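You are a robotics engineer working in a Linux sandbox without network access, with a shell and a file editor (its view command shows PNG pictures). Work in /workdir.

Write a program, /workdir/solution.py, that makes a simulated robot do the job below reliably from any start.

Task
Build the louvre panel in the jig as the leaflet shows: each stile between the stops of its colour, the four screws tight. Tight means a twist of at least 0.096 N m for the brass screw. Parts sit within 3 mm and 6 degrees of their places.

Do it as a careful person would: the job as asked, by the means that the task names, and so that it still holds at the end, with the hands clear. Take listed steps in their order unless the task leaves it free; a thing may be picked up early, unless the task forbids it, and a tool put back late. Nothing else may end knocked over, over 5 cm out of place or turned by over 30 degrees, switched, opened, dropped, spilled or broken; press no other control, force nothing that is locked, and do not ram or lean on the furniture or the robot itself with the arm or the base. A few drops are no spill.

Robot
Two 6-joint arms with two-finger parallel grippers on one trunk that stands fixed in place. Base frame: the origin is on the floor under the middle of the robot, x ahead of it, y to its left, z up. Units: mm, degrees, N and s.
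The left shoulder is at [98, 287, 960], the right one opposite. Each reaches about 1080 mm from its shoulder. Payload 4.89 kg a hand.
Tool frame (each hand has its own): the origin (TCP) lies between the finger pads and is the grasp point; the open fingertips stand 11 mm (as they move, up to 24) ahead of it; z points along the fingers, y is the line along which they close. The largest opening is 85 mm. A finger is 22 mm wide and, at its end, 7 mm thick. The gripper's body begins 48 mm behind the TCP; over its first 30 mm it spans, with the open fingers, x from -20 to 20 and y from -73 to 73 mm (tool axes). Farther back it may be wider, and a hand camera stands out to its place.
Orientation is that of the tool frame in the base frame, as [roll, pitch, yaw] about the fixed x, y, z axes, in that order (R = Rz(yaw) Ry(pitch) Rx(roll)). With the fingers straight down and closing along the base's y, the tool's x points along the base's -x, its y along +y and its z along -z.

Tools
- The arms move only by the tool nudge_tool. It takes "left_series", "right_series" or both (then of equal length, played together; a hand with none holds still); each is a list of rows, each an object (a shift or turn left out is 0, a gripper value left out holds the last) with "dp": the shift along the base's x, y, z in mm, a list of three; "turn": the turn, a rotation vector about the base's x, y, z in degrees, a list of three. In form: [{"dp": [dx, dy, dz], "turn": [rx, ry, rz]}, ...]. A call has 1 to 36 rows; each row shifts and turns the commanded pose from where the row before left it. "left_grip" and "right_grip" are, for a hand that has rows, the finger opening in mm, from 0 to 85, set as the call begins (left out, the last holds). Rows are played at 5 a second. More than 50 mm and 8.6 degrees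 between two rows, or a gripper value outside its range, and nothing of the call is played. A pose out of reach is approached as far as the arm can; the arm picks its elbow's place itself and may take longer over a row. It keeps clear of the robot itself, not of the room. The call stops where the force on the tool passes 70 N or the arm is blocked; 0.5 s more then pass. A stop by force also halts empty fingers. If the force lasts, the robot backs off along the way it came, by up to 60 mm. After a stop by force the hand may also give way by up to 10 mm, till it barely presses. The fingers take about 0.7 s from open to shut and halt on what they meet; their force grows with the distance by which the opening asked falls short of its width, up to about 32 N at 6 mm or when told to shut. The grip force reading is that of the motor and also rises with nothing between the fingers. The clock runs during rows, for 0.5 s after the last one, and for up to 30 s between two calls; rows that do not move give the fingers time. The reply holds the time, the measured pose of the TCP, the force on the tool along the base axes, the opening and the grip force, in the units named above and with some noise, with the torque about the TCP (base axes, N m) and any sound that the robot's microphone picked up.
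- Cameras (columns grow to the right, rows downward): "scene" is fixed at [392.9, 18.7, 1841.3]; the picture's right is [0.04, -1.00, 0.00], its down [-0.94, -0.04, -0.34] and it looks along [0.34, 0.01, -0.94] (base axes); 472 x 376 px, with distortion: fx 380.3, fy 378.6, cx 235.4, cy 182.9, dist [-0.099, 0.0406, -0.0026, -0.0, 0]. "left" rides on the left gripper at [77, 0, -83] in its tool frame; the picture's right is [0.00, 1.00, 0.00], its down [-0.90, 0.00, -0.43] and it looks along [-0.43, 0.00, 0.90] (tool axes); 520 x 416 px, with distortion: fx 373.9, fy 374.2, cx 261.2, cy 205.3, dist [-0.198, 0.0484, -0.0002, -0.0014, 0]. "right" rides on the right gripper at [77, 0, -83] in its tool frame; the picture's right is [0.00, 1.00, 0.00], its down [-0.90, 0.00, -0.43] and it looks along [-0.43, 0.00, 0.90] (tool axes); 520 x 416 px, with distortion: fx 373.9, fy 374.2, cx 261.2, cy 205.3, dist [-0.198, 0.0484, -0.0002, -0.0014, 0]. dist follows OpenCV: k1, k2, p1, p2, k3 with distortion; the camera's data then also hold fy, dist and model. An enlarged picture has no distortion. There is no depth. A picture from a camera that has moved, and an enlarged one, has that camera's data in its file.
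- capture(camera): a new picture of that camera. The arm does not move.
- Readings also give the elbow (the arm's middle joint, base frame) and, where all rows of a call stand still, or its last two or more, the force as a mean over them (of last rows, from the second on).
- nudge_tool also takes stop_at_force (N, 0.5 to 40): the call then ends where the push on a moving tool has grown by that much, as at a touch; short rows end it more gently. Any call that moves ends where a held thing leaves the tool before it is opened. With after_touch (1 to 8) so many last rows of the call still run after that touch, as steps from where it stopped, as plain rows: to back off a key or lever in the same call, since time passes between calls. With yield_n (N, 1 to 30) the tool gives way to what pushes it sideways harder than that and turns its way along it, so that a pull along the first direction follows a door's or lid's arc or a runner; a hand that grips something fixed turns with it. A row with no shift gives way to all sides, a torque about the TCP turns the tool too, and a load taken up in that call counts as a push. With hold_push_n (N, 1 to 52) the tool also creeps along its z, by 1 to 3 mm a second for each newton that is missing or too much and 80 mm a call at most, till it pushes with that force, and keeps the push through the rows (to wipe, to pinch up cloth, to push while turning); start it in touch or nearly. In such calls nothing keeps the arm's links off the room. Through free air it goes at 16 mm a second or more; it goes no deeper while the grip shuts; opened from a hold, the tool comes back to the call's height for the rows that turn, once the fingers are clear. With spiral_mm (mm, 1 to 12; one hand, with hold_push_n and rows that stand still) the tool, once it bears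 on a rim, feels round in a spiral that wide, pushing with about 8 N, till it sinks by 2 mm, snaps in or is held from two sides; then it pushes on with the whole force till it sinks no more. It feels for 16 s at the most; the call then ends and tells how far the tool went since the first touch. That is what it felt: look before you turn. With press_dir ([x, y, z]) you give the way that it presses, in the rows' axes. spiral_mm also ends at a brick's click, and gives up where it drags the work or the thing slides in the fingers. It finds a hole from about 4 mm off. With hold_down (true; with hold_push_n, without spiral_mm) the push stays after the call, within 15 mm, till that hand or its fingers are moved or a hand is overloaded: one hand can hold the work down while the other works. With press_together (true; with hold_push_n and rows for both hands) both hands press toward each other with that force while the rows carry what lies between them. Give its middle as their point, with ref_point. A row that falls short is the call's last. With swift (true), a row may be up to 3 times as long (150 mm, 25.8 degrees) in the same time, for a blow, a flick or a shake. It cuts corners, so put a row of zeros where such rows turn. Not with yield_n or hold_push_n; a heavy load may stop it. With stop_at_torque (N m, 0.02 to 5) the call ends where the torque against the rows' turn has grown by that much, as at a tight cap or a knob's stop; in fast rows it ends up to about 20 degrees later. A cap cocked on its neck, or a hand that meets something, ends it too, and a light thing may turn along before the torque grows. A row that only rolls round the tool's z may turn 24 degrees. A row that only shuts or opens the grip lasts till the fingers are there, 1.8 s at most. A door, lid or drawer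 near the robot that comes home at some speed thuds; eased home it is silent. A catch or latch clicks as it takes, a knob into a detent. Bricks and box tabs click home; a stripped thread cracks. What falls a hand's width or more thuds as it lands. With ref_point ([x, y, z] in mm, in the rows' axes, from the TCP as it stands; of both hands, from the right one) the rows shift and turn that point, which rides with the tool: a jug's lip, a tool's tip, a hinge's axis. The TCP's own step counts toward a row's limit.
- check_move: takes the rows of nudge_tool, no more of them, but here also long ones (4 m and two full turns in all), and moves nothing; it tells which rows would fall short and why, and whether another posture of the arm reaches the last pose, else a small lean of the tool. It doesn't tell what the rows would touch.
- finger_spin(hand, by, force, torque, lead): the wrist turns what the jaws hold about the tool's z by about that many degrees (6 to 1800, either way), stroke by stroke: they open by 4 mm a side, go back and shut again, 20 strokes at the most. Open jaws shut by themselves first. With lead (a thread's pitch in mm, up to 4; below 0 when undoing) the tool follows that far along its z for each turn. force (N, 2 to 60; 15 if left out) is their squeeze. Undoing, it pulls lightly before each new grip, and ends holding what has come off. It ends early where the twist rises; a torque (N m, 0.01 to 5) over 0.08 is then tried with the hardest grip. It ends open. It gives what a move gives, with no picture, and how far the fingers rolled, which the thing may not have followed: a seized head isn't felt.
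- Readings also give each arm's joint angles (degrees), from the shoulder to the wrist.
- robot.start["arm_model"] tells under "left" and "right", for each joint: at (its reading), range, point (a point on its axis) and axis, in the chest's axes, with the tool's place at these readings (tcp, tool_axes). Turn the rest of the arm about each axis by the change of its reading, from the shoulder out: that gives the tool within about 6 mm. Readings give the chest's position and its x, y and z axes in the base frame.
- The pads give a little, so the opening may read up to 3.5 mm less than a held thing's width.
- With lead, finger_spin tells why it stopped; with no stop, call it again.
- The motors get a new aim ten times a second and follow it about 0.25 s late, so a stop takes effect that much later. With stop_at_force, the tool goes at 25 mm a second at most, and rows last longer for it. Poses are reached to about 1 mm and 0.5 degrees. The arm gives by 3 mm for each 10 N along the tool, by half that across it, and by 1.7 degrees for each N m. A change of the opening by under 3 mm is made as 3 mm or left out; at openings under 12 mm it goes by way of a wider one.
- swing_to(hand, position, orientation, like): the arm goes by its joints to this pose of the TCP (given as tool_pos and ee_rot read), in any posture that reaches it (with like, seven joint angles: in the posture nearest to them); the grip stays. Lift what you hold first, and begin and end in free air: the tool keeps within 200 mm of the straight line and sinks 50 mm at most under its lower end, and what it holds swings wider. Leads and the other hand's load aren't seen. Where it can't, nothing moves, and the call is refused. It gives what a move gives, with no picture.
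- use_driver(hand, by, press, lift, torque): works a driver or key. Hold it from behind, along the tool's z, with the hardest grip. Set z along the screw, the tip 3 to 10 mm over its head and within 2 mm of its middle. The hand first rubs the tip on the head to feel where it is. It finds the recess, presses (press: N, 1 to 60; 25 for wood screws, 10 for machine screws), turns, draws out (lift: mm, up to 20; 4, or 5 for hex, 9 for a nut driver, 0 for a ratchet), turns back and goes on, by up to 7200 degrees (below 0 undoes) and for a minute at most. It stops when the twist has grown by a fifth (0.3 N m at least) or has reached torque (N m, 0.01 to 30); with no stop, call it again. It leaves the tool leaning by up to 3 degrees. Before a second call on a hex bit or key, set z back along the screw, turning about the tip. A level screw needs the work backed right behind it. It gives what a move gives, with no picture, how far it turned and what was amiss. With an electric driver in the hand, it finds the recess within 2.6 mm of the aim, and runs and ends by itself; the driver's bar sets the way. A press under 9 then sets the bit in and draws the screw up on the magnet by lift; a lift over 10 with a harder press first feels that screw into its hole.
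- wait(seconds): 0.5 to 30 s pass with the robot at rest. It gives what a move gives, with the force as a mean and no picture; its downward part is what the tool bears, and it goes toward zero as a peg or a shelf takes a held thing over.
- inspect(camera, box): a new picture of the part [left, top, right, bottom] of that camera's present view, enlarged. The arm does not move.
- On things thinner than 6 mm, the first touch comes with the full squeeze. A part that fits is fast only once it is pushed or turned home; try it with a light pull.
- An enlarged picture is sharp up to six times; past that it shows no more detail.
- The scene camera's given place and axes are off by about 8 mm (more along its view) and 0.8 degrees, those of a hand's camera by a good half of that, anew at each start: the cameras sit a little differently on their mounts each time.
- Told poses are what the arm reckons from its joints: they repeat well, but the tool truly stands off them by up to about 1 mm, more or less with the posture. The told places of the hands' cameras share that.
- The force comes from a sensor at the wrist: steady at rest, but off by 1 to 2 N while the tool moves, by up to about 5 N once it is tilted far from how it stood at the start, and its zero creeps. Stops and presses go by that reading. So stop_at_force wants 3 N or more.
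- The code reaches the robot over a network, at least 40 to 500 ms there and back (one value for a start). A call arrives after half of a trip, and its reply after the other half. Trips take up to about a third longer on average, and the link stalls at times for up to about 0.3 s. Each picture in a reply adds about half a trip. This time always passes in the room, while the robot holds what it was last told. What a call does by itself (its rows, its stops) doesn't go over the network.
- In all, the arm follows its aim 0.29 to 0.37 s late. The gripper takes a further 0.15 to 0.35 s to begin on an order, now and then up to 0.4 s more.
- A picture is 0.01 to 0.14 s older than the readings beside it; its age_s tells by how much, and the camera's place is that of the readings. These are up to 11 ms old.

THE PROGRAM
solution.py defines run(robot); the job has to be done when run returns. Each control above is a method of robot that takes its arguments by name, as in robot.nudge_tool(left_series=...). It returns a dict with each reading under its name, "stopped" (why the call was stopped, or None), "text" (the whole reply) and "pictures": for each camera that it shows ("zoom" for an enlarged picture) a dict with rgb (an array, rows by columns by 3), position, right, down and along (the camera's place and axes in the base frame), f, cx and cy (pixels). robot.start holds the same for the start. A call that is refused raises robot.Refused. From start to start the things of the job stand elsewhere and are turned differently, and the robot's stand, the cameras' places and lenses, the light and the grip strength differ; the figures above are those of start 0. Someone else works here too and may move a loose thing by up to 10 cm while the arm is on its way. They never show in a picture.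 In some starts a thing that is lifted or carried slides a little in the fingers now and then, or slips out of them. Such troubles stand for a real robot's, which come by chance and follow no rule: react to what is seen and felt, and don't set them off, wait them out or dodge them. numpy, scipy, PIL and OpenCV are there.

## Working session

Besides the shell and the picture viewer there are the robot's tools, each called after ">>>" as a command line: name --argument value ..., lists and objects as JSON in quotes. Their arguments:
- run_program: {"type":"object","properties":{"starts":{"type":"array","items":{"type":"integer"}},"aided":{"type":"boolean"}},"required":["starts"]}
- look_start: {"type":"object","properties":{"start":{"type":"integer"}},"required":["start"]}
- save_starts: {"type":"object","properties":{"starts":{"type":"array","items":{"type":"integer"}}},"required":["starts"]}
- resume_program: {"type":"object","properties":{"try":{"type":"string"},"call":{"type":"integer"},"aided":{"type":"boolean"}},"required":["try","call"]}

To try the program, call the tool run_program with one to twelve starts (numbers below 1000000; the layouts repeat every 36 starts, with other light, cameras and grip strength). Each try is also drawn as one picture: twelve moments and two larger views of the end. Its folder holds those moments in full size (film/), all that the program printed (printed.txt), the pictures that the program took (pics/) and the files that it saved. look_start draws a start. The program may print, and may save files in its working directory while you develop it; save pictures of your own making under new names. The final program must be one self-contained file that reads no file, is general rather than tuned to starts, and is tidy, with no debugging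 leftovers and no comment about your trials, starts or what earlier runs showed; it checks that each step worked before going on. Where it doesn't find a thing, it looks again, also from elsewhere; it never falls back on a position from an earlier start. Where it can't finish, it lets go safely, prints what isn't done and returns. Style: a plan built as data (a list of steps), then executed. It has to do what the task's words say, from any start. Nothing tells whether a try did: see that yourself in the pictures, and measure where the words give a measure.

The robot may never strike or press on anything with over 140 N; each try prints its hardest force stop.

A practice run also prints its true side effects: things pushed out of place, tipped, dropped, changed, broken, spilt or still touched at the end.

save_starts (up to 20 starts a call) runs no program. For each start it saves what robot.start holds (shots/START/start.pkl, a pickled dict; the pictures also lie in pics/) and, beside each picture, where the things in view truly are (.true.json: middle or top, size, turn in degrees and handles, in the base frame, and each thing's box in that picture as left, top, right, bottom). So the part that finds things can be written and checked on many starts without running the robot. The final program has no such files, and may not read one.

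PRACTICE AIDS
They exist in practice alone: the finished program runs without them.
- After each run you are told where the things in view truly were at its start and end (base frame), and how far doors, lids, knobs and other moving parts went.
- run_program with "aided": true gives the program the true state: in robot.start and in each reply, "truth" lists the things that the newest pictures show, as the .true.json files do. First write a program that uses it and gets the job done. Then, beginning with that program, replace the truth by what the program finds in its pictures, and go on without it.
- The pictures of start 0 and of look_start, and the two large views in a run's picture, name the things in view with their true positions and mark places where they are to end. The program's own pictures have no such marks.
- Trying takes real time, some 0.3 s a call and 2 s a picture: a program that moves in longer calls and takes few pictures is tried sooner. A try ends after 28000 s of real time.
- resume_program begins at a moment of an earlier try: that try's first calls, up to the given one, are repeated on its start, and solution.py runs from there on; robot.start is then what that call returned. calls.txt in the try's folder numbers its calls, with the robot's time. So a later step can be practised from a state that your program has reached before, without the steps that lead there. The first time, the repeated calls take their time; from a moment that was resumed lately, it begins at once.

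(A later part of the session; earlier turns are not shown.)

```bash
cd /workdir && sed -n 1130,1560p solution.py
```

```text
    # ---- looking

    def look(self):
        self.rest()
        return View(self.robot.capture(camera=self.side)["pictures"][self.side], self)

    def lookouts(self, target, far, yaw, tilt, turns):
        """Free tool poses that put the target in the picture's clear part, those nearest the wish first."""
        options, clear = [], unit([0.42 if self.load else 0.0, -0.08, 1])
        for dy, dt, scale in itertools.product(turns, (0, 8, 16, 26, 36, 46, -12, -24, -36), (1.0, 0.85, 1.2, 1.5)):
            camera = turn(z=yaw + dy) @ turn(y=25.48 - tilt - dt) @ FINGERS_DOWN @ LENS
            camera[:3, 3] = target - camera[:3, :3] @ clear * far * scale
            cost = abs((dy + 90) % 180 - 90) / 3 + abs(yaw + dy) / 30 + abs(dt) + 60 * abs(scale - 1)
            options.append((cost + 40 * (dt < 0) + 25 * (dt > 40 or scale > 1.3), camera @ inverse(LENS)))
        poses = np.array([T for _, T in sorted(options, key=lambda option: option[0])])
        return poses[self.room(poses, 85.0, self.load) > 14]

    def look_at(self, target, far, yaw=0.0, tilt=20.0, turns=(0, -20, 20, -40, 40), grip=85.0, patch=()):
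        """A view of the target, in which nothing known hides those points of the patch round it that show from above."""
        points, things = np.reshape(patch, (-1, 3)) + target, self.world.things()
        points = points[~hidden(np.add(target, (0, 0, 1e4)), points, things, 0.0)]
        poses = (T for T in self.lookouts(np.asarray(target, float), far, yaw, tilt, turns)
                 if not hidden((T @ LENS)[:3, 3], points, things, 0.0).any())
        self.travel_to_any(itertools.islice(poses, 0, 25, 5), None if self.load else grip)
        return self.look()


class World:
    """Where the things are, as far as is known."""

    def __init__(self):
        self.shapes, self.poses = {}, {}
        self.lost = {}  # where things were last seen that have fallen or are not found
        self.snags = []  # the tool poses at which a thing could not be taken
        self.put("bench", Shape([], [[(560, 1500), (-900, 900), (BENCH - 50, BENCH)]]), np.eye(4))

    def put(self, name, shape, T):
        self.shapes[name], self.poses[name] = shape, T

    def drop(self, name):
        self.poses.pop(name, None)

    def refit(self, name, views, slack):
        """Brings a thing's pose up to date. Tells whether it is still about where it was."""
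        shape = self.shapes[name]
        fit = Fit(shape, self.poses[name], views, slack, self.things(skip=(name,)))
        brass = shape is SCREW and fit.share > 0.3 and brassiness(views[0], fit.pose, 0) > 0.6  # in dim light, a screw's edges fade
        if not brass and (fit.share < 0.55 or (fit.share < 0.8 and fit.support < 0.35)):
            return False
        self.poses[name] = fit.pose
        for floor in (BENCH, PLATE):
            z = floor - shape.low[:, 2].min()
            if abs(fit.pose[2, 3] - z) < 2.5 and tilt_of(fit.pose) < 1.0 and shape.size[2] > 12:
                self.poses[name] = flat(*fit.pose[:2, 3], z, yaw_of(fit.pose))
        return True

    def qualms(self, poses):
        """What speaks against each tool pose for being like one that has failed."""
        offs = [inverse(snag) @ poses for snag in self.snags]
        return sum(8 * (np.linalg.norm(off[:, :3, 3], axis=1) < 15) * (1 + (np.trace(off, 0, 1, 2) > 3.95)) for off in offs)

    def things(self, skip=()):
        return [(self.shapes[name], T) for name, T in self.poses.items() if name not in skip]

    def on_bench(self):
        """The things whose true shapes are known."""
        return self.things(skip=("bench", "leaflet", "wall", "tools"))


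# ---------------------------------------------------------------- getting to know the bench

WOODWORK = ["red stile", "blue stile", "rail 1", "rail 2", "bead 1", "bead 2"]
SLATS = [f"slat {k}" for k in range(1, 7)]
RIGHT_SIDE = [(20, -20), (20, -290), (20, -540)]  # the spots that show the jig and the bench to its right
GLANCES = [(0, 0), (70, 90), (-70, -90), (-70, 110), (90, -70)]  # where a search looks instead, try by try


class Shop:
    """The two hands and what they know of the bench."""

    def __init__(self, robot):
        self.robot, self.world = robot, World()
        self.left, self.right = Hand(robot, "left", self.world), Hand(robot, "right", self.world)
        self.left.other, self.right.other = self.right, self.left
        self.seated = set()  # the names of the parts that are in their places
        self.misses = {}  # how far a part was off its place the last time
        self.jig_cleared = False  # whether the jig's plate may serve to lay a part on for a while
        self.block_in_use = True  # whether screws are left in the screw block
        self.driver_yaw = 0.0  # how the driver is turned when it stands square in its block
        self.tries = 0  # how often the present step has failed

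    def spot(self, x, y, z=0.0):
        """A point given in the jig's frame."""
        return apply(self.right.jig, (x, y, z))

    def park(self, hand):
        y = min(400 * SIDE[hand.side], 370 if self.right.jig is None else self.spot(0, 470)[1])  # clear of the wall
        hand.travel_to_any([shift(x, y, z) @ FINGERS_DOWN for x, z in ((520, 1080), (480, 1140))], None if hand.load else 85.0)

    def set_up(self):
        """Finds the jig and calibrates both hand cameras on it."""
        world = self.world
        world.put("unknown", block((700, 1500), (-900, 900), (BENCH, BENCH + 260)), np.eye(4))
        self.park(self.left)
        for centre in ((800, 0), (800, -200), (800, 150), (700, 0)):
            share, jig, _ = find_jig(self.right.look_at((*centre, PLATE), 420), centre)
            if share > 0.6:
                break
        else:
            raise Trouble("the jig is not to be seen")
        self.right.jig = jig
        world.put("unknown", block((-250, 600), (-900, 900), (0, 55)), jig)
        world.put("jig", JIG, jig)
        world.put("wall", block((-900, 700), (670, 900), (-800, 1000)), jig)
        world.put("leaflet", block((150, 500), (-330, 330), (0, 260)), jig)
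        world.put("tools", block((-150, 200), (430, 620), (0, 220)), jig)
        for hand in (self.right, self.left):
            self.calibrate(hand)
            self.park(hand)
        world.poses.update(dict.fromkeys(("jig", "wall", "leaflet", "tools"), self.right.jig))
        world.drop("unknown")
        views = [self.left.look_at(self.spot(120, 250), 400), self.right.look_at(self.spot(120, -130), 400)]
        (score, foot), = Plan(views, 0, self.spot(250, 0), (200, 450)).scan(LEAFLET_FOOT, range(-40, 41, 2), 1)
        if score > 0.6:
            world.put("leaflet", block((-3, 150), (-216, 216), (0, 335)), foot @ turn(y=35))

    def calibrate(self, hand):
        jig, pictures, hand.tint = self.right.jig, [], np.ones(3)
        for x, y, yaw, far, gap in ((0, 0, 0, 350, 85), (-20, 110, -60, 260, 35), (-20, -110, -60, 260, 55),
                                    (-20, -110, 60, 260, 20), (-20, 110, 60, 260, 45)):
            pictures.append(hand.look_at(apply(jig, (x, y, 10)), far, yaw, grip=gap))
        _, jig, along = fit_jig(pictures[0], jig)
        for view in pictures:
            view.pose = view.told @ shift(z=along)
        hand.mount, hand.jig, quality = calibrate(pictures, jig)
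        if quality < 0.75:
            raise Trouble(f"the {hand.side} camera does not agree with the jig")
        hand.tint = tint_from(pictures[0], hand.jig)

    def overview(self, hand, spots, far=420):
        """Views of these spots of the bench; each new try looks from a little elsewhere."""
        self.park(hand.other)
        dx, dy = GLANCES[self.tries % len(GLANCES)]
        views = [hand.look_at(self.spot(x + dx, min(y + dy, 480)), far) for x, y in spots]
        return views

    def search(self, names, views, centre, half):
        """Finds anew those of the named things that are neither in their places nor in a hand."""
        world = self.world
        loose = [name for name in names if name not in {*self.seated, self.left.held, self.right.held}]
        last = {name: world.poses.pop(name, world.lost.get(name)) for name in loose if name in {*world.poses, *world.lost}}
        for kind, group in itertools.groupby(loose, kind_of):
            group, others = list(group), world.on_bench()
            found = kind.search(views, self.spot(*centre), half, others, len(group), [last[n] for n in group if n in last])
            moves = [[min(distance(last[name], T)[0], 150) if name in last else 150 + rank for T in found]
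                     for rank, name in enumerate(group)]
            for row, column in zip(*linear_sum_assignment(moves)):
                world.put(group[row], kind.shape, found[column])
        world.lost.update({name: T for name, T in last.items() if name not in world.poses})

    def survey_woodwork(self):
        views = self.overview(self.right, RIGHT_SIDE)
        self.search(WOODWORK, views, (40, -260), (300, 500))
        return views

    def survey_supplies(self):
        """Finds what stands to the left of the jig: the drivers in their block, the slats, the screw block."""
        world = self.world
        views = self.overview(self.left, [(0, 290), (90, 460)])
        if self.left.held != "driver":
            views.append(self.left.look_at(self.spot(60, 500, 200), 300, tilt=25))
            self.search(["driver"], views, (50, 480), (240, 200))
        if "driver" in world.poses:
            top = world.poses["driver"]
            guesses = [flat(*top[:2, 3], BENCH, yaw_of(top) + yaw) @ shift(-HOLDER) for yaw in (0, 180)]
            fit = max((Fit(TOOL_BLOCK, T, views, (5, 5, 0, 0, 0, 12), [(DRIVER, top)]) for T in guesses), key=lambda fit: fit.share)
            if fit.share > 0.55:
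                world.drop("tools")
                world.put("tool block", TOOL_BLOCK, fit.pose)
                world.put("hand driver", block((-17, 17), (-17, 17), (70, 197)), fit.pose @ shift(-HOLDER))
        self.search([*SLATS, "comb", "screw block"], views, (50, 390), (330, 240))
        if "comb" not in world.poses and all(name in world.poses and name not in self.seated for name in SLATS):
            middle = np.mean([world.poses[name][:2, 3] for name in SLATS], 0)
            world.put("comb", COMB, flat(*middle, BENCH, yaw_of(world.poses[SLATS[0]]) + 90))
        return views

    def hunt(self, hand, name, overview):
        """Finds a part that may have fallen and lie anyhow: where it was last, else where its colour shows."""
        world, shape = self.world, kind_of(name).shape
        hue, family = ("white", SLATS) if name in SLATS else ("brown", WOODWORK)
        last = [T for T in (world.poses.pop(name, None), world.lost.get(name)) if T is not None]
        alike = [(world.shapes[other], world.poses[other]) for other in family if other in world.poses]
        plan = Plan(overview, 20, self.spot(20, 200 * SIDE[hand.side]), (240, 460), 4.0, alike)
        patches = plan.scan(outline(hue, 130, 12, 16), range(0, 180, 10), 2, 100.0)
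        searched = []
        for T in [*last, *(T for score, T in patches if score > 0.2)]:
            centre = np.r_[T[:2, 3], BENCH + 30]
            if all(np.linalg.norm(centre - spot) > 70 for spot in searched):
                searched.append(centre)
                views = [hand.look_at(centre, 340, heading(hand.side, centre) + yaw, 24) for yaw in (-50, 0, 50)]
                pose = find_fallen(shape, hue, views, T, self.spot(-170, 0)[0], world.on_bench(), alike)
                if pose is not None:
                    world.lost[name] = pose
                    return world.put(name, shape, pose)
        raise Trouble(f"the {name} is not to be seen")

    def locate(self, hand, name, survey):
        """The pose of a loose part, from a close look at it."""
        world, kind = self.world, kind_of(name)
        if self.tries or name not in world.poses:
            overview = survey()
            if name not in world.poses or name in world.lost or self.tries > 2:
                self.hunt(hand, name, overview)
        T = world.poses[name]
        yaw = (yaw_of(T) + 90 * (1 + (name in WOODWORK))) % 180 - 90
        view = hand.look_at(T[:3, 3], 260, yaw, 15, (0, 180, -180, -30, 30, -60, 60, -90, 90))
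        if not world.refit(name, [view], kind.slack):
            raise Trouble(f"the {name} is not where it was")
        T = world.poses[name]
        if kind.shape in (BEAD, SLAT) and T[2, 2] < 0:
            T = T @ turn(x=180)
        world.poses[name] = bead_way_round(T, view) if kind.shape is BEAD else T
        return world.poses[name]

    def free_spots(self, length, width):
        """Poses where a bar of this size has room, the handiest first: on the jig's plate, else on the bench."""
        jig = self.right.jig
        patch = np.array([*itertools.product(np.linspace(-0.5, 0.5, 24) * (length + 16), np.linspace(-0.5, 0.5, 6) * (width + 26), [0])])

        def roomy(spots):
            room = gaps_to(spread_out(shift(z=9) @ spots, patch), np.zeros(len(patch)), self.world.on_bench())
            order = np.argsort(np.abs(spots[:, 0, 3] - jig[0, 3] + 10) / 40 - np.minimum(room, 9))
            return spots[order][room[order] > 1]

        spots = roomy(np.array([jig @ flat(x, y, 0, 90) for x in (0, -20, 20, 40) for y in (0, -20)]))
        if self.jig_cleared and len(spots):
            return spots
        plan = Plan(self.overview(self.right, RIGHT_SIDE), 0, self.spot(20, -300), (320, 480), 3.0)
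        spots = np.array([jig @ flat(x, y, BENCH - PLATE, yaw)
                          for x in range(-140, 201, 17) for y in range(-600, -190, 17) for yaw in range(0, 180, 15)])
        return roomy(spots[plan.at("green", spread_out(spots, patch)).mean(1) > 0.93])


# ---------------------------------------------------------------- picking up and setting down

HEAVIEST = 1e-5  # the most that a part weighs, in N for each cubic mm of the box round it


def grasp_pose(width, low, offset, tilt, flip):
    """The tool's pose in a part's frame: across its y, leaning along it, the pads' lowest corner at height low."""
    lean = np.radians(tilt)
    anchor = shift(offset, 0, low + 8 * np.cos(lean) + 11 * abs(np.sin(lean)))
    return anchor @ turn(z=flip) @ turn(y=-tilt) @ FINGERS_DOWN @ shift(z=8 - fingertip(width))


def bar_grasps(shape, T, depths, offsets, tilts, lean=0):
    """(cost, width, grasp) options across a bar that lies at this pose; the first depths and offsets are liked best."""
    R = upright(T)
    _, width, height = np.abs(shape.size @ R[:3, :3]).round()
    depths = [height - 0.9, height - 3] if height < 12 else depths
    return [(abs(tilt - lean) / 8 + abs(abs(offset) - abs(offsets[0])) / 12 + 2.5 * rank, width,
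             R @ turn(z=flip) @ grasp_pose(width, height / 2 - depth, offset, tilt, 0))
            for rank, depth in enumerate(depths) for flip in (0, 180) for tilt in tilts for offset in offsets]


def choose_grasp(hand, name, options, seats, rise=60.0, T=None, limit=NO_WAY):
    """Of (cost, width, grasp) options, the best one where the part is, or at T, and at some seat: (width, opening, grasp)."""
    best, T = (limit, None), hand.world.poses[name] if T is None else T
    small = kind_of(name).shape is SCREW
    skip, floor = (name,), lying_flat(T)[2, 3] - 2 if small else 0.0
    for width in sorted({option[1] for option in options}):
        costs, _, grasps = (np.array(part) for part in zip(*[option for option in options if option[1] == width]))
        if len(seats):
            costs = costs + np.min([hand.price(seat @ grasps, width + 4, skip, rise, floor) for seat in seats], 0)
        hovers = np.array([shift(*rise * way_out(tool)) @ tool for tool in T @ grasps])
        costs = costs + hand.world.qualms(T @ grasps) + NO_WAY * (hand.room(hovers, width + 5, None, (name, "other hand"), floor) < -0.5)
        if small:  # nothing else may come between the closing fingers
            costs = costs + NO_WAY * (hand.room(T @ grasps, 4.0, None, (name, "other hand"), floor) < -0.5)
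        for spare, extra in ((10, 0.0), (5, 1.5)):
            total = costs + extra + hand.price(T @ grasps, width + spare, skip, rise, floor)
            if total.min() < best[0]:
                best = total.min(), (width, width + spare, grasps[total.argmin()])
    return best[1]


def way_out(tool):
    """The steepest way up between the pads of a tool at this pose."""
    across = tool[:3, 1]
    return unit((0, 0, 1.001) - across * across[2])


def between_pads(measured, grasp):
    """A load's pose in the tool frame: as measured, but square and midway between the pads."""
    (x, _, z), (_, pitch, _) = difference(inverse(grasp), measured)
    return moved(inverse(grasp), (x, 0, z), (0, pitch, 0))


def take(hand, name, choice, slack, rise=60.0, touch=False):
    """Grips a thing as chosen, after a last look from above, and lifts it.

    With touch, the thing is small: the fingers feel for the bench first, and it may turn between them."""
    if choice is None:
        raise Trouble(f"there is no way to grip the {name}")
    world, (width, opening, grasp) = hand.world, choice
    up = way_out(world.poses[name] @ grasp)
    world.snags.append(world.poses[name] @ grasp)
    hand.travel(moved(world.poses[name] @ grasp, rise * up), opening)
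    view, idle = hand.look(), hand.force[2]
    if not world.refit(name, [view], slack):
        raise Trouble(f"the {name} does not show where it was")
    goal = world.poses[name] @ grasp
    hand.settle(moved(goal, np.round(rise * up)))
    if not hand.slide((4 * touch - rise) * up, 6.0) and touch:
        hand.slide((0, 0, -7), 3.0, 1.0)
    if distance(hand.pose, goal)[0] < 3.2:
        hand.grip(0)
    if not (3.0 if touch else width - 3.5) < hand.gap < width + 3.5:
        hand.grip(max(opening, hand.gap + 5))
        hand.line(moved(hand.aim, rise * up), 15)
        raise Trouble(f"the fingers did not close on the {name}")
    hand.held, hand.load = name, (world.shapes[name], between_pads(inverse(hand.pose) @ world.poses[name], grasp))
    world.drop(name)
    world.lost.pop(name, None)
    world.snags.pop()
    if hand.line(above(hand.aim, 15), 5) or hand.line(above(hand.aim, rise - 15), 15):
        raise Trouble(f"the {name} did not come up")
    hand.rest()
    if idle - hand.force[2] > 1.6 + HEAVIEST * np.prod(hand.load[0].size):
        hand.slide((0, 0, -rise), 6.0, 2.0)
        world.snags.append(goal)
        leave(hand, rise)
        raise Trouble(f"something else came up with the {name}")


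def fit_slid(hand, tool, views, slack):
    """The fit of a hand's load, with its tool at this pose. If need be, it is sought further down between the pads."""
    shape, held = hand.load
    best = Fit(shape, tool @ held, views, slack)
    if best.share < 0.5 or (best.support < 0.7 and shape is not SCREW):
        pinch, enough = tool @ shift(z=fingertip(hand.gap) - 5), best.share + best.support + 0.25
        for sag, swing in itertools.product(np.arange(5) * slack[2], (0, -8, 8, -16, 16)):
            T = moved(pinch, -sag * way_out(tool), swing * tool[:3, 1]) @ inverse(pinch) @ tool @ held
            fit = Fit(shape, T, views, slack)
            if fit.share + fit.support > enough:
                best, enough = fit, fit.share + fit.support + 0.05
    return best


def check_load(hand, view, slack):
    """Brings the load's pose in the fingers up to date from a view of the hand's own camera."""
    shape, fit = hand.load[0], fit_slid(hand, view.tool, [view], slack)
    if fit.share < 0.5:
        raise Trouble(f"the {hand.held} has shifted in the fingers")
    hand.load = shape, inverse(view.tool) @ fit.pose
    view.blinds[1] = shape, fit.pose


def best_seat(hand, seats, rise=60.0):
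    """The number of the seat that the hand reaches best with its load."""
    prices = hand.price(np.array(seats) @ inverse(hand.load[1]), hand.gap + 4, rise=rise)
    if prices.min() >= NO_WAY:
        raise Trouble(f"the {hand.held} cannot be brought to its place as it is held")
    return prices.argmin()


def lower(hand, goal, mouth):
    """Lowers the load to the goal's height, most gently between the two heights of mouth. Tells how far short it stays.

    A part that is caught at one end turns in the fingers at a light push, so a twist ends the descent too."""
    stages = (mouth[0], 6.0, 3.0), (mouth[1], 3.5, 0.5), (5, 6.0, 3.0), (-4, 6.0, 1.0)
    idle, before, short = hand.torque, np.inf, hand.pose[2, 3] - goal[2, 3]
    while 1.0 < short < before - 1.2 and np.linalg.norm(hand.torque - idle) < 0.25:
        height, force, step = next(stage for stage in stages if short > stage[0] + 2)
        hand.slide((0, 0, height - short), force, step)
        before, short = short, hand.pose[2, 3] - goal[2, 3]
    return short


def leave(hand, rise=60.0):
    """Lets go of the load where it stands, and draws the fingers off it."""
    shape, held = hand.load
    hand.world.put(hand.held, shape, hand.pose @ held)
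    hand.release(hand.gap + 6)
    hand.line(moved(hand.aim, rise * way_out(hand.aim)), 15)


def set_down(hand, rests):
    """Sets the load down gently at the first of these poses that it can be brought to."""
    hand.travel_to_any(shift(z=60) @ np.array(rests[:6]) @ inverse(hand.load[1]))
    if not hand.slide((0, 0, -52), 4.0):
        hand.slide((0, 0, -14), 3.0, 1.0)
    leave(hand)


def pass_on(giver, width, grasp):
    """The other hand takes the giver's load with this grasp, and the giver draws back."""
    taker, (shape, held) = giver.other, giver.load
    T = giver.pose @ held
    goal = T @ grasp
    taker.travel(goal @ shift(z=-36), width + 15)
    taker.settle(goal @ shift(z=-36))
    if not taker.slide(goal[:3, 3] - taker.pose[:3, 3], 4.0):
        taker.settle(goal)
        taker.grip(0)
    if abs(taker.gap - width) > 3:
        taker.grip(width + 15)
        taker.line(taker.aim @ shift(z=-36))
        raise Trouble(f"the {taker.side} hand did not get the {giver.held}")
    taker.held, taker.load = giver.held, (shape, between_pads(inverse(taker.pose) @ T, grasp))
    giver.release(round(giver.gap) + 15)
    giver.line(giver.aim @ shift(z=-60), 20)


# ---------------------------------------------------------------- stiles, rails and beads

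GRIP_SLACK = (1.5, 3, 1, 0.3, 0.3, 1)
LOAD_SLACK = (6, 0.4, 5, 0.4, 6, 0.4)
SEARCH = [(0, 0), (-1, 0), (1, 0), (0, 1), (0, -1), (0, 0), (-2, 0), (2, 0)]  # the shifts tried where a part does not go in
WIDE_SEARCH = [*SEARCH, (1, 1), (-1, -1), (1, -1), (-1, 1), (0, 2), (0, -2)]


def woodwork_grasps(shape, T, depths=(25, 18, 12), reach=3):
    offsets = np.array(sorted(range(-reach, reach + 1), key=abs)) * 0.08 * shape.size[0]
    return bar_grasps(shape, T, depths, offsets, range(-40, 41, 8))


def rests_for(shop, shape, T):
    """Poses on free spots for a bar, with the face up that is uppermost at this pose."""
    R = upright(T)
    length, width, height = np.abs(shape.size @ R[:3, :3])
    rests = [spot @ flat(0, 0, height / 2, yaw) @ inverse(R) for spot in shop.free_spots(length, width) for yaw in (0, 180)]
```

```bash
cd /workdir && sed -n 1560,1990p solution.py
```

```text
    rests = [spot @ flat(0, 0, height / 2, yaw) @ inverse(R) for spot in shop.free_spots(length, width) for yaw in (0, 180)]
    if not rests:
        raise Trouble("there is no room to lay the part down")
    return np.array(rests)


def push_along(hand, name):
    """With the shut fingertips, pushes a bar that lies close beside something along its length, so that an end comes free."""
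    world, options = hand.world, []
    shape, T = world.shapes[name], world.poses[name]
    skin = apply(T, shape.skin)
    bottom = skin[:, 2].min()
    for way in (T[:3, 0] * (1, 1, 0), T[:3, 0] * (-1, -1, 0)):
        room = gaps_to((skin + 55 * way)[None], np.zeros(len(skin)), world.things(skip=(name,)), bottom + 2)[0]
        cost = 3 * max(-room, 0) + NO_WAY * (apply(inverse(hand.jig), T[:3, 3] + 55 * way)[0] < -130)
        behind = flat(*(T[:3, 3] - (shape.size[0] / 2 + 25) * way)[:2], bottom + 3, yaw_of(T))
        ways = [*itertools.product((0, -5, 5, -10, 10), range(-30, 31, 10), range(0, 360, 90))]
        starts = np.array([behind @ shift(0, aside, abs(lean) / 5) @ turn(y=lean) @ turn(z=spin) for aside, lean, spin in ways])
        starts = starts @ FINGERS_DOWN @ shift(z=-fingertip(0))
        costs = np.max([hand.price(shift(*far * way) @ starts, 0.0, (name,)) for far in (0, 25, 50, 70)], 0)
        costs += cost + np.abs(ways) @ (0.4, 0.125, 0)
        options.append((costs.min(), starts[costs.argmin()], way))
    cost, start, way = min(options, key=lambda option: option[0])
    if cost < NO_WAY:
        hand.travel(above(start, 60), 0.0)
        if not hand.slide((0, 0, -60), 4.0):
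            hand.slide(70 * way, 8.0)
        hand.line(moved(hand.aim, (0, 0, 60) - 10 * way), 15)
        world.lost[name] = shift(*45 * way) @ T


def lay_aside(shop, hand, name, seats=()):
    """Lays a part on a free spot, if possible on one from where it can be brought to one of the seats."""
    shape = kind_of(name).shape
    T = FINGERS_DOWN @ hand.load[1] if hand.held else shop.world.poses[name]
    rests = rests_for(shop, shape, T)
    if not hand.held:
        choice = choose_grasp(hand, name, woodwork_grasps(shape, T, (18, 12), 5), ())
        if choice is None:
            push_along(hand, name)
        take(hand, name, choice, GRIP_SLACK)
    prices = hand.price(rests @ inverse(hand.load[1]), hand.gap + 6) + np.linspace(0, 3, len(rests))
    rests = rests[np.argsort(prices)[:np.sum(prices < NO_WAY)]]
    if len(seats):
        options = woodwork_grasps(shape, np.eye(4), (18,))
        tried = rests[::max(1, len(rests) // 60)][:40]
        rests = [*itertools.islice((T for T in tried if choose_grasp(hand, name, options, seats, T=T)), 3), *rests]
    set_down(hand, rests)


def turn_over(shop, name):
    """Gives a bar that lies on its side or its back a quarter turn: the left hand takes it by its other faces and lays it down.

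    One that cannot be gripped near its middle is only moved into the open."""
    left, right, world, shape = shop.left, shop.right, shop.world, kind_of(name).shape
    R = upright(world.poses[name])
    options = bar_grasps(shape, world.poses[name], (18, 12), (-25, 25, -35, 35, -15, 15), range(-40, 41, 8))
    choice = choose_grasp(right, name, options, ())
    if choice is None:
        return lay_aside(shop, right, name)
    take(right, name, choice, GRIP_SLACK)
    pinch, width = apply(inverse(right.load[1]), (0, 0, 15))[0], abs(shape.size @ R[:3, 2])
    options = [(right.jig @ flat(-20, 0, 90, yaw) @ inverse(R @ turn(x=roll / 2)),
                R @ turn(x=roll) @ grasp_pose(width, 0, pinch - np.copysign(60, pinch), 0, flip))
               for roll in (-90, 90) if (R @ turn(x=roll))[2, 2] > -0.5 for yaw in range(0, 360, 15) for flip in (0, 180)]
    places, grasps = (np.array(part) for part in zip(*options))
    costs = right.price(places @ inverse(right.load[1]), 70.0) + left.price(places @ grasps, 70.0) + (places @ grasps)[:, 0, 0]
    right.travel(places[costs.argmin()] @ inverse(right.load[1]))
    check_load(right, right.look(), LOAD_SLACK)
    pass_on(right, width, grasps[costs.argmin()])
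    shop.park(right)
    lay_aside(shop, left, name)
    world.lost[name] = world.poses[name]
    shop.park(left)


def pick_woodwork(shop, name, seats):
    hand = shop.right
    for _ in range(5):
        T = shop.locate(hand, name, shop.survey_woodwork)
        if upright(T)[2, 2] < 0.5:
            turn_over(shop, name)
            continue
        choice = choose_grasp(hand, name, woodwork_grasps(kind_of(name).shape, T), seats)
        if choice is not None:
            return take(hand, name, choice, GRIP_SLACK)
        lay_aside(shop, hand, name, seats)
    raise Trouble(f"the {name} does not come to lie where it can be taken")


def clear_jig(shop):
    """Looks for the woodwork, and moves what lies on the jig to the bench."""
    hand, world = shop.right, shop.world
    if hand.held:
        lay_aside(shop, hand, hand.held)
    overview = shop.survey_woodwork()
    for name in WOODWORK:
        if name not in world.poses:
            shop.hunt(hand, name, overview)
    for name in WOODWORK:
        if np.all(np.abs(apply(inverse(hand.jig) @ world.poses[name], world.shapes[name].skin)[:, :2]) < (118, 150), 1).any():
            shop.locate(hand, name, shop.survey_woodwork)
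            lay_aside(shop, hand, name)
    shop.jig_cleared = True


def between_stiles(shop, y, z):
    """The pose midway between the stiles as they lie, at y along the panel and z over the plate."""
    near, far = (apply(shop.world.poses[name], (x, 5, 0))[:2] for name, x in (("red stile", -y), ("blue stile", y)))
    return flat(*(near + far) / 2, PLATE + z, np.degrees(np.arctan2(*(far - near)[::-1])))


def stile_seats(shop, side):
    return [shop.right.jig @ flat(90 * side, 0, 18, 90 * side)]


def rail_seats(shop, side):
    return [between_stiles(shop, 120 * side, 18) @ turn(z=flip) for flip in (0, 180)]


def bead_seats(shop, side):
    return [shop.world.poses["blue stile" if side > 0 else "red stile"] @ shift(z=22)]


def view_panel(shop, y=0.0, stiles=True):
    """Looks down on the panel at y and, unless told not to, brings the stiles' poses up to date."""
    view = shop.right.look_at(shop.spot(0, y, 30), 300)
    for name in sorted(shop.seated & {"red stile", "blue stile"}) if stiles else ():
        shop.world.refit(name, [view], (2, 1, 2, 0.2, 0.2, 0.5))
    return view


def panel_offset(shop, view):
    """How far off its known place the panel shows from here. What the hand holds shows just as far off."""
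    world, offsets = shop.world, [(np.inf, np.zeros(3))]
    for name in ("red stile", "blue stile"):
        fit = Fit(world.shapes[name], world.poses[name], [view], (2, 1.5, 2, 0.3, 0.3, 0.2), world.things(skip=(name,)))
        if fit.share > 0.6:
            offsets.append((fit.spread[0], difference(world.poses[name], fit.pose)[0]))
    return shift(*min(offsets, key=lambda offset: offset[0])[1])


def snug_down(hand, goal, out, mouth):
    """Lowers a stile or a bead a little inboard, then brings it against the jig's outer stops. Tells how far short it stays."""
    hand.settle(above(moved(goal, -2 * out), hand.pose[2, 3] - goal[2, 3]))
    short = lower(hand, goal, mouth)
    if short > 4.5:
        return short
    hand.line(above(hand.aim, 2), 2)
    hand.slide(5 * out, 3.0, 0.5)
    return lower(hand, goal, mouth)


def miss_of(T, seat, reach):
    """How far a part's two ends, so far from its middle, are off their places."""
    ends = [(-reach, 0, 0), (reach, 0, 0)]
    return apply(T, ends) - apply(seat, ends)


def fit_woodwork(shop, name, seats_of, side):
    hand, world = shop.right, shop.world
    for holder in (hand, shop.left):
        if holder.held:
            shop.park(holder.other)
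            lay_aside(shop, holder, name, seats_of(shop, side) if holder is hand else ())
    shop.park(shop.left)
    pick_woodwork(shop, name, seats_of(shop, side))
    way = best_seat(hand, seats_of(shop, side))
    seat = seats_of(shop, side)[way]
    along, out = seat[:3, 0], -seat[:3, 1]
    for dx, dy in SEARCH:
        hand.travel(above(seat @ inverse(hand.load[1]), 62))
        view = hand.look()
        check_load(hand, view, LOAD_SLACK)
        best_seat(hand, [seat])
        if seats_of is rail_seats:
            goal = panel_offset(shop, view) @ seat @ shift(dx, dy) @ inverse(hand.load[1])
            hand.settle(above(goal, 62))
            short = lower(hand, goal, (39, 28))
        else:
            goal = seat @ shift(1.5 * dx - shop.misses.get(name, 0.0), dy) @ inverse(hand.load[1])
            short = snug_down(hand, goal, out, (46, 38) if seats_of is stile_seats else (11, 4))
        if short < 2.2:
            break
        hand.line(above(hand.aim, 62 - short), 10)
    else:
        raise Trouble(f"the {name} does not go down into its place")
    leave(hand)
    view = view_panel(shop, stiles=seats_of is not bead_seats)
    if not world.refit(name, [view], (4, 3, 2, 0.5, 1, 1.5)):
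        raise Trouble(f"the {name} is not to be seen in its place")
    miss = miss_of(world.poses[name], seats_of(shop, side)[way], HOLE_X)
    allowed = 1.5 + 0.15 * shop.tries if seats_of is bead_seats else 2.3
    if abs(miss.mean(0) @ along) > allowed or np.abs(miss).max() > 2.5:
        shop.misses[name] = shop.misses.get(name, 0.0) + np.clip(0.7 * miss.mean(0) @ along, -1, 1)
        raise Trouble(f"the {name} is not quite in its place")
    shop.seated.add(name)


# ---------------------------------------------------------------- slats
# The grooves slope so that only the right hand can follow them; the left one fetches the slats for it.

SLAT_SLACK = (6, 0.3, 5, 0.5, 5, 0.5)


def slat_grasps(T):
    """Options near one end of a slat: by its faces where it stands on edge, by its edges where it lies flat."""
    if abs(T[2, 2]) > 0.7:  # the hand leans off the middle to leave room for the other, the more so with its camera inward
        options = bar_grasps(SLAT, T, (20, 13), (-52, -60, -68), (30, 24, 38), 30)
        inward = bar_grasps(SLAT, T, (20, 13), (-60, -68), (38, 46))
    else:
        options = inward = bar_grasps(SLAT, T, (), (-52, -44, -60, -68), range(-24, 41, 8), 8)
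    return options + [(cost + 1, width, grasp @ turn(z=180)) for cost, width, grasp in inward]


def pick_slat(shop, name):
    hand, slack = shop.left, (1.5, 2, 1, 1, 0.3, 1)
    T = shop.locate(hand, name, shop.survey_supplies)
    choice = choose_grasp(hand, name, slat_grasps(T), (), 50.0)
    if choice is not None:
        return take(hand, name, choice, slack, 50.0)
    level = turn(x=-np.degrees(np.arctan2(T[2, 1], T[2, 2])))  # a slat that leans comes upright between the closing fingers
    options = [(cost, np.abs(level[:3, 1]) @ SLAT.size, grasp) for cost, _, grasp in slat_grasps(T @ level)]
    choice = choose_grasp(hand, name, options, (), 50.0, T @ level) if T[2, 2] > 0.55 else None
    if choice is None:
        push_along(hand, name)
        raise Trouble(f"the {name} lies too close to something")
    take(hand, name, (7.0, choice[1], level @ choice[2]), slack, 50.0)
    hand.load = SLAT, hand.load[1] @ level


def watch_load(hand, far, yaw, tilt):
    """The other hand's view of the slat in this hand, and the slat's pose in it."""
    guess = hand.pose @ hand.load[1]
    view = hand.other.look_at(guess[:3, 3], far, yaw, tilt, (0, 15, -15, 30, -30), grip=50.0)
    view.blinds.append((gripper_shape(hand.gap), hand.pose))
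    fit = fit_slid(hand, hand.pose, [view], SLAT_SLACK)
    if fit.share < 0.55:
        raise Trouble(f"the slat has shifted in the {hand.side} hand")
    view.blinds.append((SLAT, fit.pose))
    return view, fit.pose


def meeting(shop):
    """Where over the jig to pass the slat on, and its pose in the left hand for that."""
    left, right = shop.left, shop.right
    helds = [T for T in (left.load[1] @ half for half in HALF_TURNS) if inverse(T)[0, 3] > 0]
    options = [(right.jig @ flat(x, y, 125, yaw) @ turn(x=roll), held)
               for x, y in ((-20, -20), (-50, 20)) for yaw in (90, 70, 110, 180, 0) for roll in range(-45, 46, 15) for held in helds]
    places, helds = (np.array(part) for part in zip(*options))
    costs = np.arange(len(options)) * 0.02 + shop.world.qualms(places)
    for hand, poses in ((left, places @ np.linalg.inv(helds)), (right, places @ FINGERS_DOWN)):
        costs += hand.price(poses, 50.0) + 10 * (1 + poses[:, 2, 2]) ** 2
    for yaw in (-6, 6):  # the right hand must get there even if the slat is held askew
        costs += right.price(places @ flat(-30, 0, 55, yaw) @ FINGERS_DOWN, 22.0, rise=0.0) / 2
    return options[costs.argmin()]


def hand_over(shop, depth):
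    """Passes the slat from the left hand to the right one, which grips it so deep."""
    left, right = shop.left, shop.right
    shop.park(right)
    place, held = meeting(shop)
    left.load = SLAT, held
    shop.world.snags.append(place)  # so that a new try meets elsewhere
    left.travel(place @ inverse(held))
    _, slat = watch_load(left, 210, (yaw_of(place) - 25) % 180 - 45, 45)
    left.load = SLAT, inverse(left.pose) @ slat
    grasps = np.array([grasp_pose(7, 19 - depth, offset, 0, 0) for offset in range(-20, -57, -6)])
    pass_on(left, 7.0, grasps[np.minimum(right.room(slat @ grasps, 22.0, skip=("other load",)), 5).argmax()])


def slide_down(hand, length, force):
    """Goes along the grooves by whole steps of the arm. Tells whether it met something."""
    steps = int(round(length / np.sqrt(2)))
    marks = [*range(2, abs(steps), 2), abs(steps)]
    return hand.play([moved(hand.aim, np.sign(steps) * k * np.array([0, 1, -1])) for k in marks], stop_at_force=force)


def sight_slat(shop):
    """Brings the slat's pose in the right hand up to date; the left camera sees its face, and so how it has slid.

    Tells how far across the grooves the right camera sees the panel off its known place."""
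    hand = shop.right
    view, seen = watch_load(hand, 230, -90, 45)
    guess = hand.pose @ hand.load[1]
    (x, _, z), (_, pitch, _) = difference(np.eye(4), inverse(guess) @ inverse(panel_offset(shop, view)) @ seen)
    hand.load = SLAT, nudged(hand.load[1], (x, 0, z, 0, pitch, 0))
    across = panel_offset(shop, hand.look())[:3, 3] @ guess[:3, 1]
    return across


def enter_slat(shop, place):
    """Slides the slat into its grooves as far as the fingers can follow, and lets go. Tells how far it has yet to go."""
    hand = shop.right

    def short():
        return (inverse(seat) @ hand.pose @ hand.load[1])[2, 3]

    shop.park(shop.left)
    hand.travel(place @ shift(z=66) @ inverse(hand.load[1]))
    for dx, dy in SEARCH:
        seat = place @ shift(y=sight_slat(shop))
        goals = np.array([seat @ shift(dx, 0.9 * dy, z) @ inverse(hand.load[1]) for z in range(12, 55)])
        stop = 12 + np.argmax(np.r_[hand.room(goals[:16], 11.0) > 0.5, True])
        hand.line(goals[-1], 6)
        hand.settle(goals[-1])
        slide_down(hand, short() - stop, 4.0)
        left_to_go = short()
        if left_to_go < 30.5:
            hand.release(11)
            slide_down(hand, -18, 15.0)
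            return left_to_go
        slide_down(hand, left_to_go - 54, 15.0)
    raise Trouble("the slat does not enter its grooves")


def push_slat(shop, place, out):
    """Pushes a slat that stands out by so much to the ends of its grooves, with the shut fingertips."""
    hand, push = shop.right, place @ shift(y=4) @ grasp_pose(0, 19, -10, 0, 0)
    hand.travel(push @ shift(z=-out - 8), 0.0)
    slide_down(hand, out + 9, 5.0)
    hand.line(hand.aim @ shift(z=-50), 15)


def slat_in_grooves(shop, name, place):
    """Looks for a slat in the grooves. Tells how far its ends are off their places, or None if there is none."""
    world = shop.world
    shop.park(shop.left)
    view = view_panel(shop, min(apply(inverse(shop.right.jig), place[:3, 3])[1] - 45, 0) + (0, -20, 20)[shop.tries % 3])
    fits = [Fit(SLAT, place @ shift(z=out), [view], (2, 0.5, 5, 1, 2, 0.3), world.things(skip=(name,))) for out in (0, 10, 20, 30)]
    fit = max(fits, key=lambda fit: fit.share - 0.1 * (fit is not fits[0]))
    if fit.share < 0.55 or abs((inverse(place) @ fit.pose)[1, 3]) > 2.5:
        return None
    world.put(name, SLAT, fit.pose)
    return miss_of(fit.pose, place, 80)


def fit_slat(shop, name, y, depth):
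    def place():
        return between_stiles(shop, y, 19) @ turn(x=45)

    held = name in (shop.left.held, shop.right.held)
    miss = slat_in_grooves(shop, name, place()) if shop.tries and not held else None
    if miss is not None:
        push_slat(shop, place(), np.linalg.norm(miss, axis=1).max())
    else:
        if not held:
            shop.park(shop.right)
            pick_slat(shop, name)
        if shop.right.held != name:
            hand_over(shop, depth)
        out = enter_slat(shop, place())
        shop.world.lost[name] = place()
        push_slat(shop, place(), out)
    miss = slat_in_grooves(shop, name, place())
    if miss is None or miss[:, 2].max() > 1.8 or np.linalg.norm(miss, axis=1).max() > 3.5:
        raise Trouble("the slat is not home")
    shop.seated.add(name)


# ---------------------------------------------------------------- screws
# The left hand stands each screw in its hole, holding it by the head.

SCREWS = [f"screw {k}" for k in range(1, 5)]
BEAD_TOP = PLATE + 44
STARTED, DRIVEN = BEAD_TOP + 3, BEAD_TOP - 8  # the height of a screw's middle, stood in its hole and tight
LYING_SLACK = (0, 1.5, 1.5, 5, 0, 0)
SCREW_SPOTS = [(120, 230), (150, 420), (-40, 260), (-40, 450), (220, 120), (0, 0), (-60, -200)]  # where to look for loose ones


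def head_grasp(lean):
    """The tool's pose in a standing screw's frame, with the head just inside the pads' ends."""
    return shift(z=10) @ turn(y=-lean) @ FINGERS_DOWN @ shift(-3, 0, 4.5 - fingertip(9))


def lying_grasp(yaw, tilt, aside=0.0):
    """(cost, width, grasp) for a lying screw, with the pads' lowest corner on the bench.

    At yaw 0 or 180 the pads meet the sides of the head, at 90 or 270 the screw's two ends; else they turn it as they close.
    aside, from -1 to 1, moves them along their faces, as far as they still catch the screw."""
    askew = abs((yaw + 90) % 180 - 90)
    x, height, width = (9.9, 4.65, 9.0) if askew < 8 else (0.0, 3.4, 18.0 if askew < 28 else 24.0)
    sin, cos, lean = max(abs(np.sin(np.radians(tilt))), 0.01), np.cos(np.radians(tilt)), np.sign(tilt)
    inset = np.clip(0.35 * height / sin, height / (sin + cos), 11)
    depth = (height - inset * sin) / cos
    on_pad = inset / cos if aside * lean >= 0 else min(depth / sin, (22 - inset) / cos)
    on_screw = max((x - along) * np.cos(np.radians(yaw)) * np.sign(aside) for along in (-6, max(x, 6)))
    aside *= max(on_pad - 2.5, 0) + on_screw
    anchor = turn(y=-83) @ shift(x, 0, height - 3.4) @ turn(z=yaw) @ shift(aside) @ turn(y=-tilt)
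    grasp = anchor @ FINGERS_DOWN @ shift(lean * (inset - 11), 0, depth - fingertip(width))
    return abs(tilt) / 10 + abs(aside) / 4 + np.interp(askew, (0, 5, 45, 70, 90), (0, 1, 5, 10, 3)), width, grasp


def on_its_head(T):
    return T[2, 2] < -0.9


def lying_flat(T):
    """The pose of a screw that lies flat under one at this pose."""
    floor = min(apply(T, (0, 0, z))[2] - radius * np.hypot(*T[:2, 2]) for z, radius in ((-11, 2.4), (8, 4.65), (12, 3.7)))
    return T if abs(T[2, 2]) < 0.2 else flat(*T[:2, 3], floor, np.degrees(np.arctan2(T[1, 2], T[0, 2]))) @ KINDS["screw"].rest


def facing(point, z, turns):
    """Upright poses over a point, turned by these angles from the left arm's heading."""
    return [flat(*point[:2], z, heading("left", point) + yaw) for yaw in turns]


def look_down_at(shop, point, far, side=0):
    """A close view of a point on top of something, from wherever the left hand has a free sight of it; if asked, from a side."""
    turns = (0, -20, 20, -40, 40) if side else (0, -20, 20, -40, 40, -70, 70, -110, 110, -150, 150)
    patch = [edge[0] for edge in circle(0, 0, 3, 7)]
    return shop.left.look_at(point, far, heading("left", point) + 80 * side, 30 if side else 10, turns, patch=patch)


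def block_seats(world):
    return [world.poses["screw block"] @ shift(x, 0, 16) for x in (-75, -25, 25, 75) if "screw block" in world.poses]


def mottling(view, T):
    """How uneven the view is where the head of a screw in the block would be, leaving out the hole. Bare wood is even."""
    head, eye = np.array([(x, y, 10) for x in range(-5, 6) for y in range(-5, 6) if np.hypot(x, y) < 5.2]), inverse(T) @ view.pose
    behind = head + (head - eye[:3, 3]) * 11 / (eye[2, 3] - 10)
    head = head[np.hypot(behind[:, 0], behind[:, 1]) > 4]
    colours = np.log(view.sample(view.project(apply(T, head))[None])[0] + 8)
    return np.std(colours - head @ np.linalg.lstsq(head, colours, rcond=None)[0], 0).max()


def standing_screws(shop):
    world = shop.world
```

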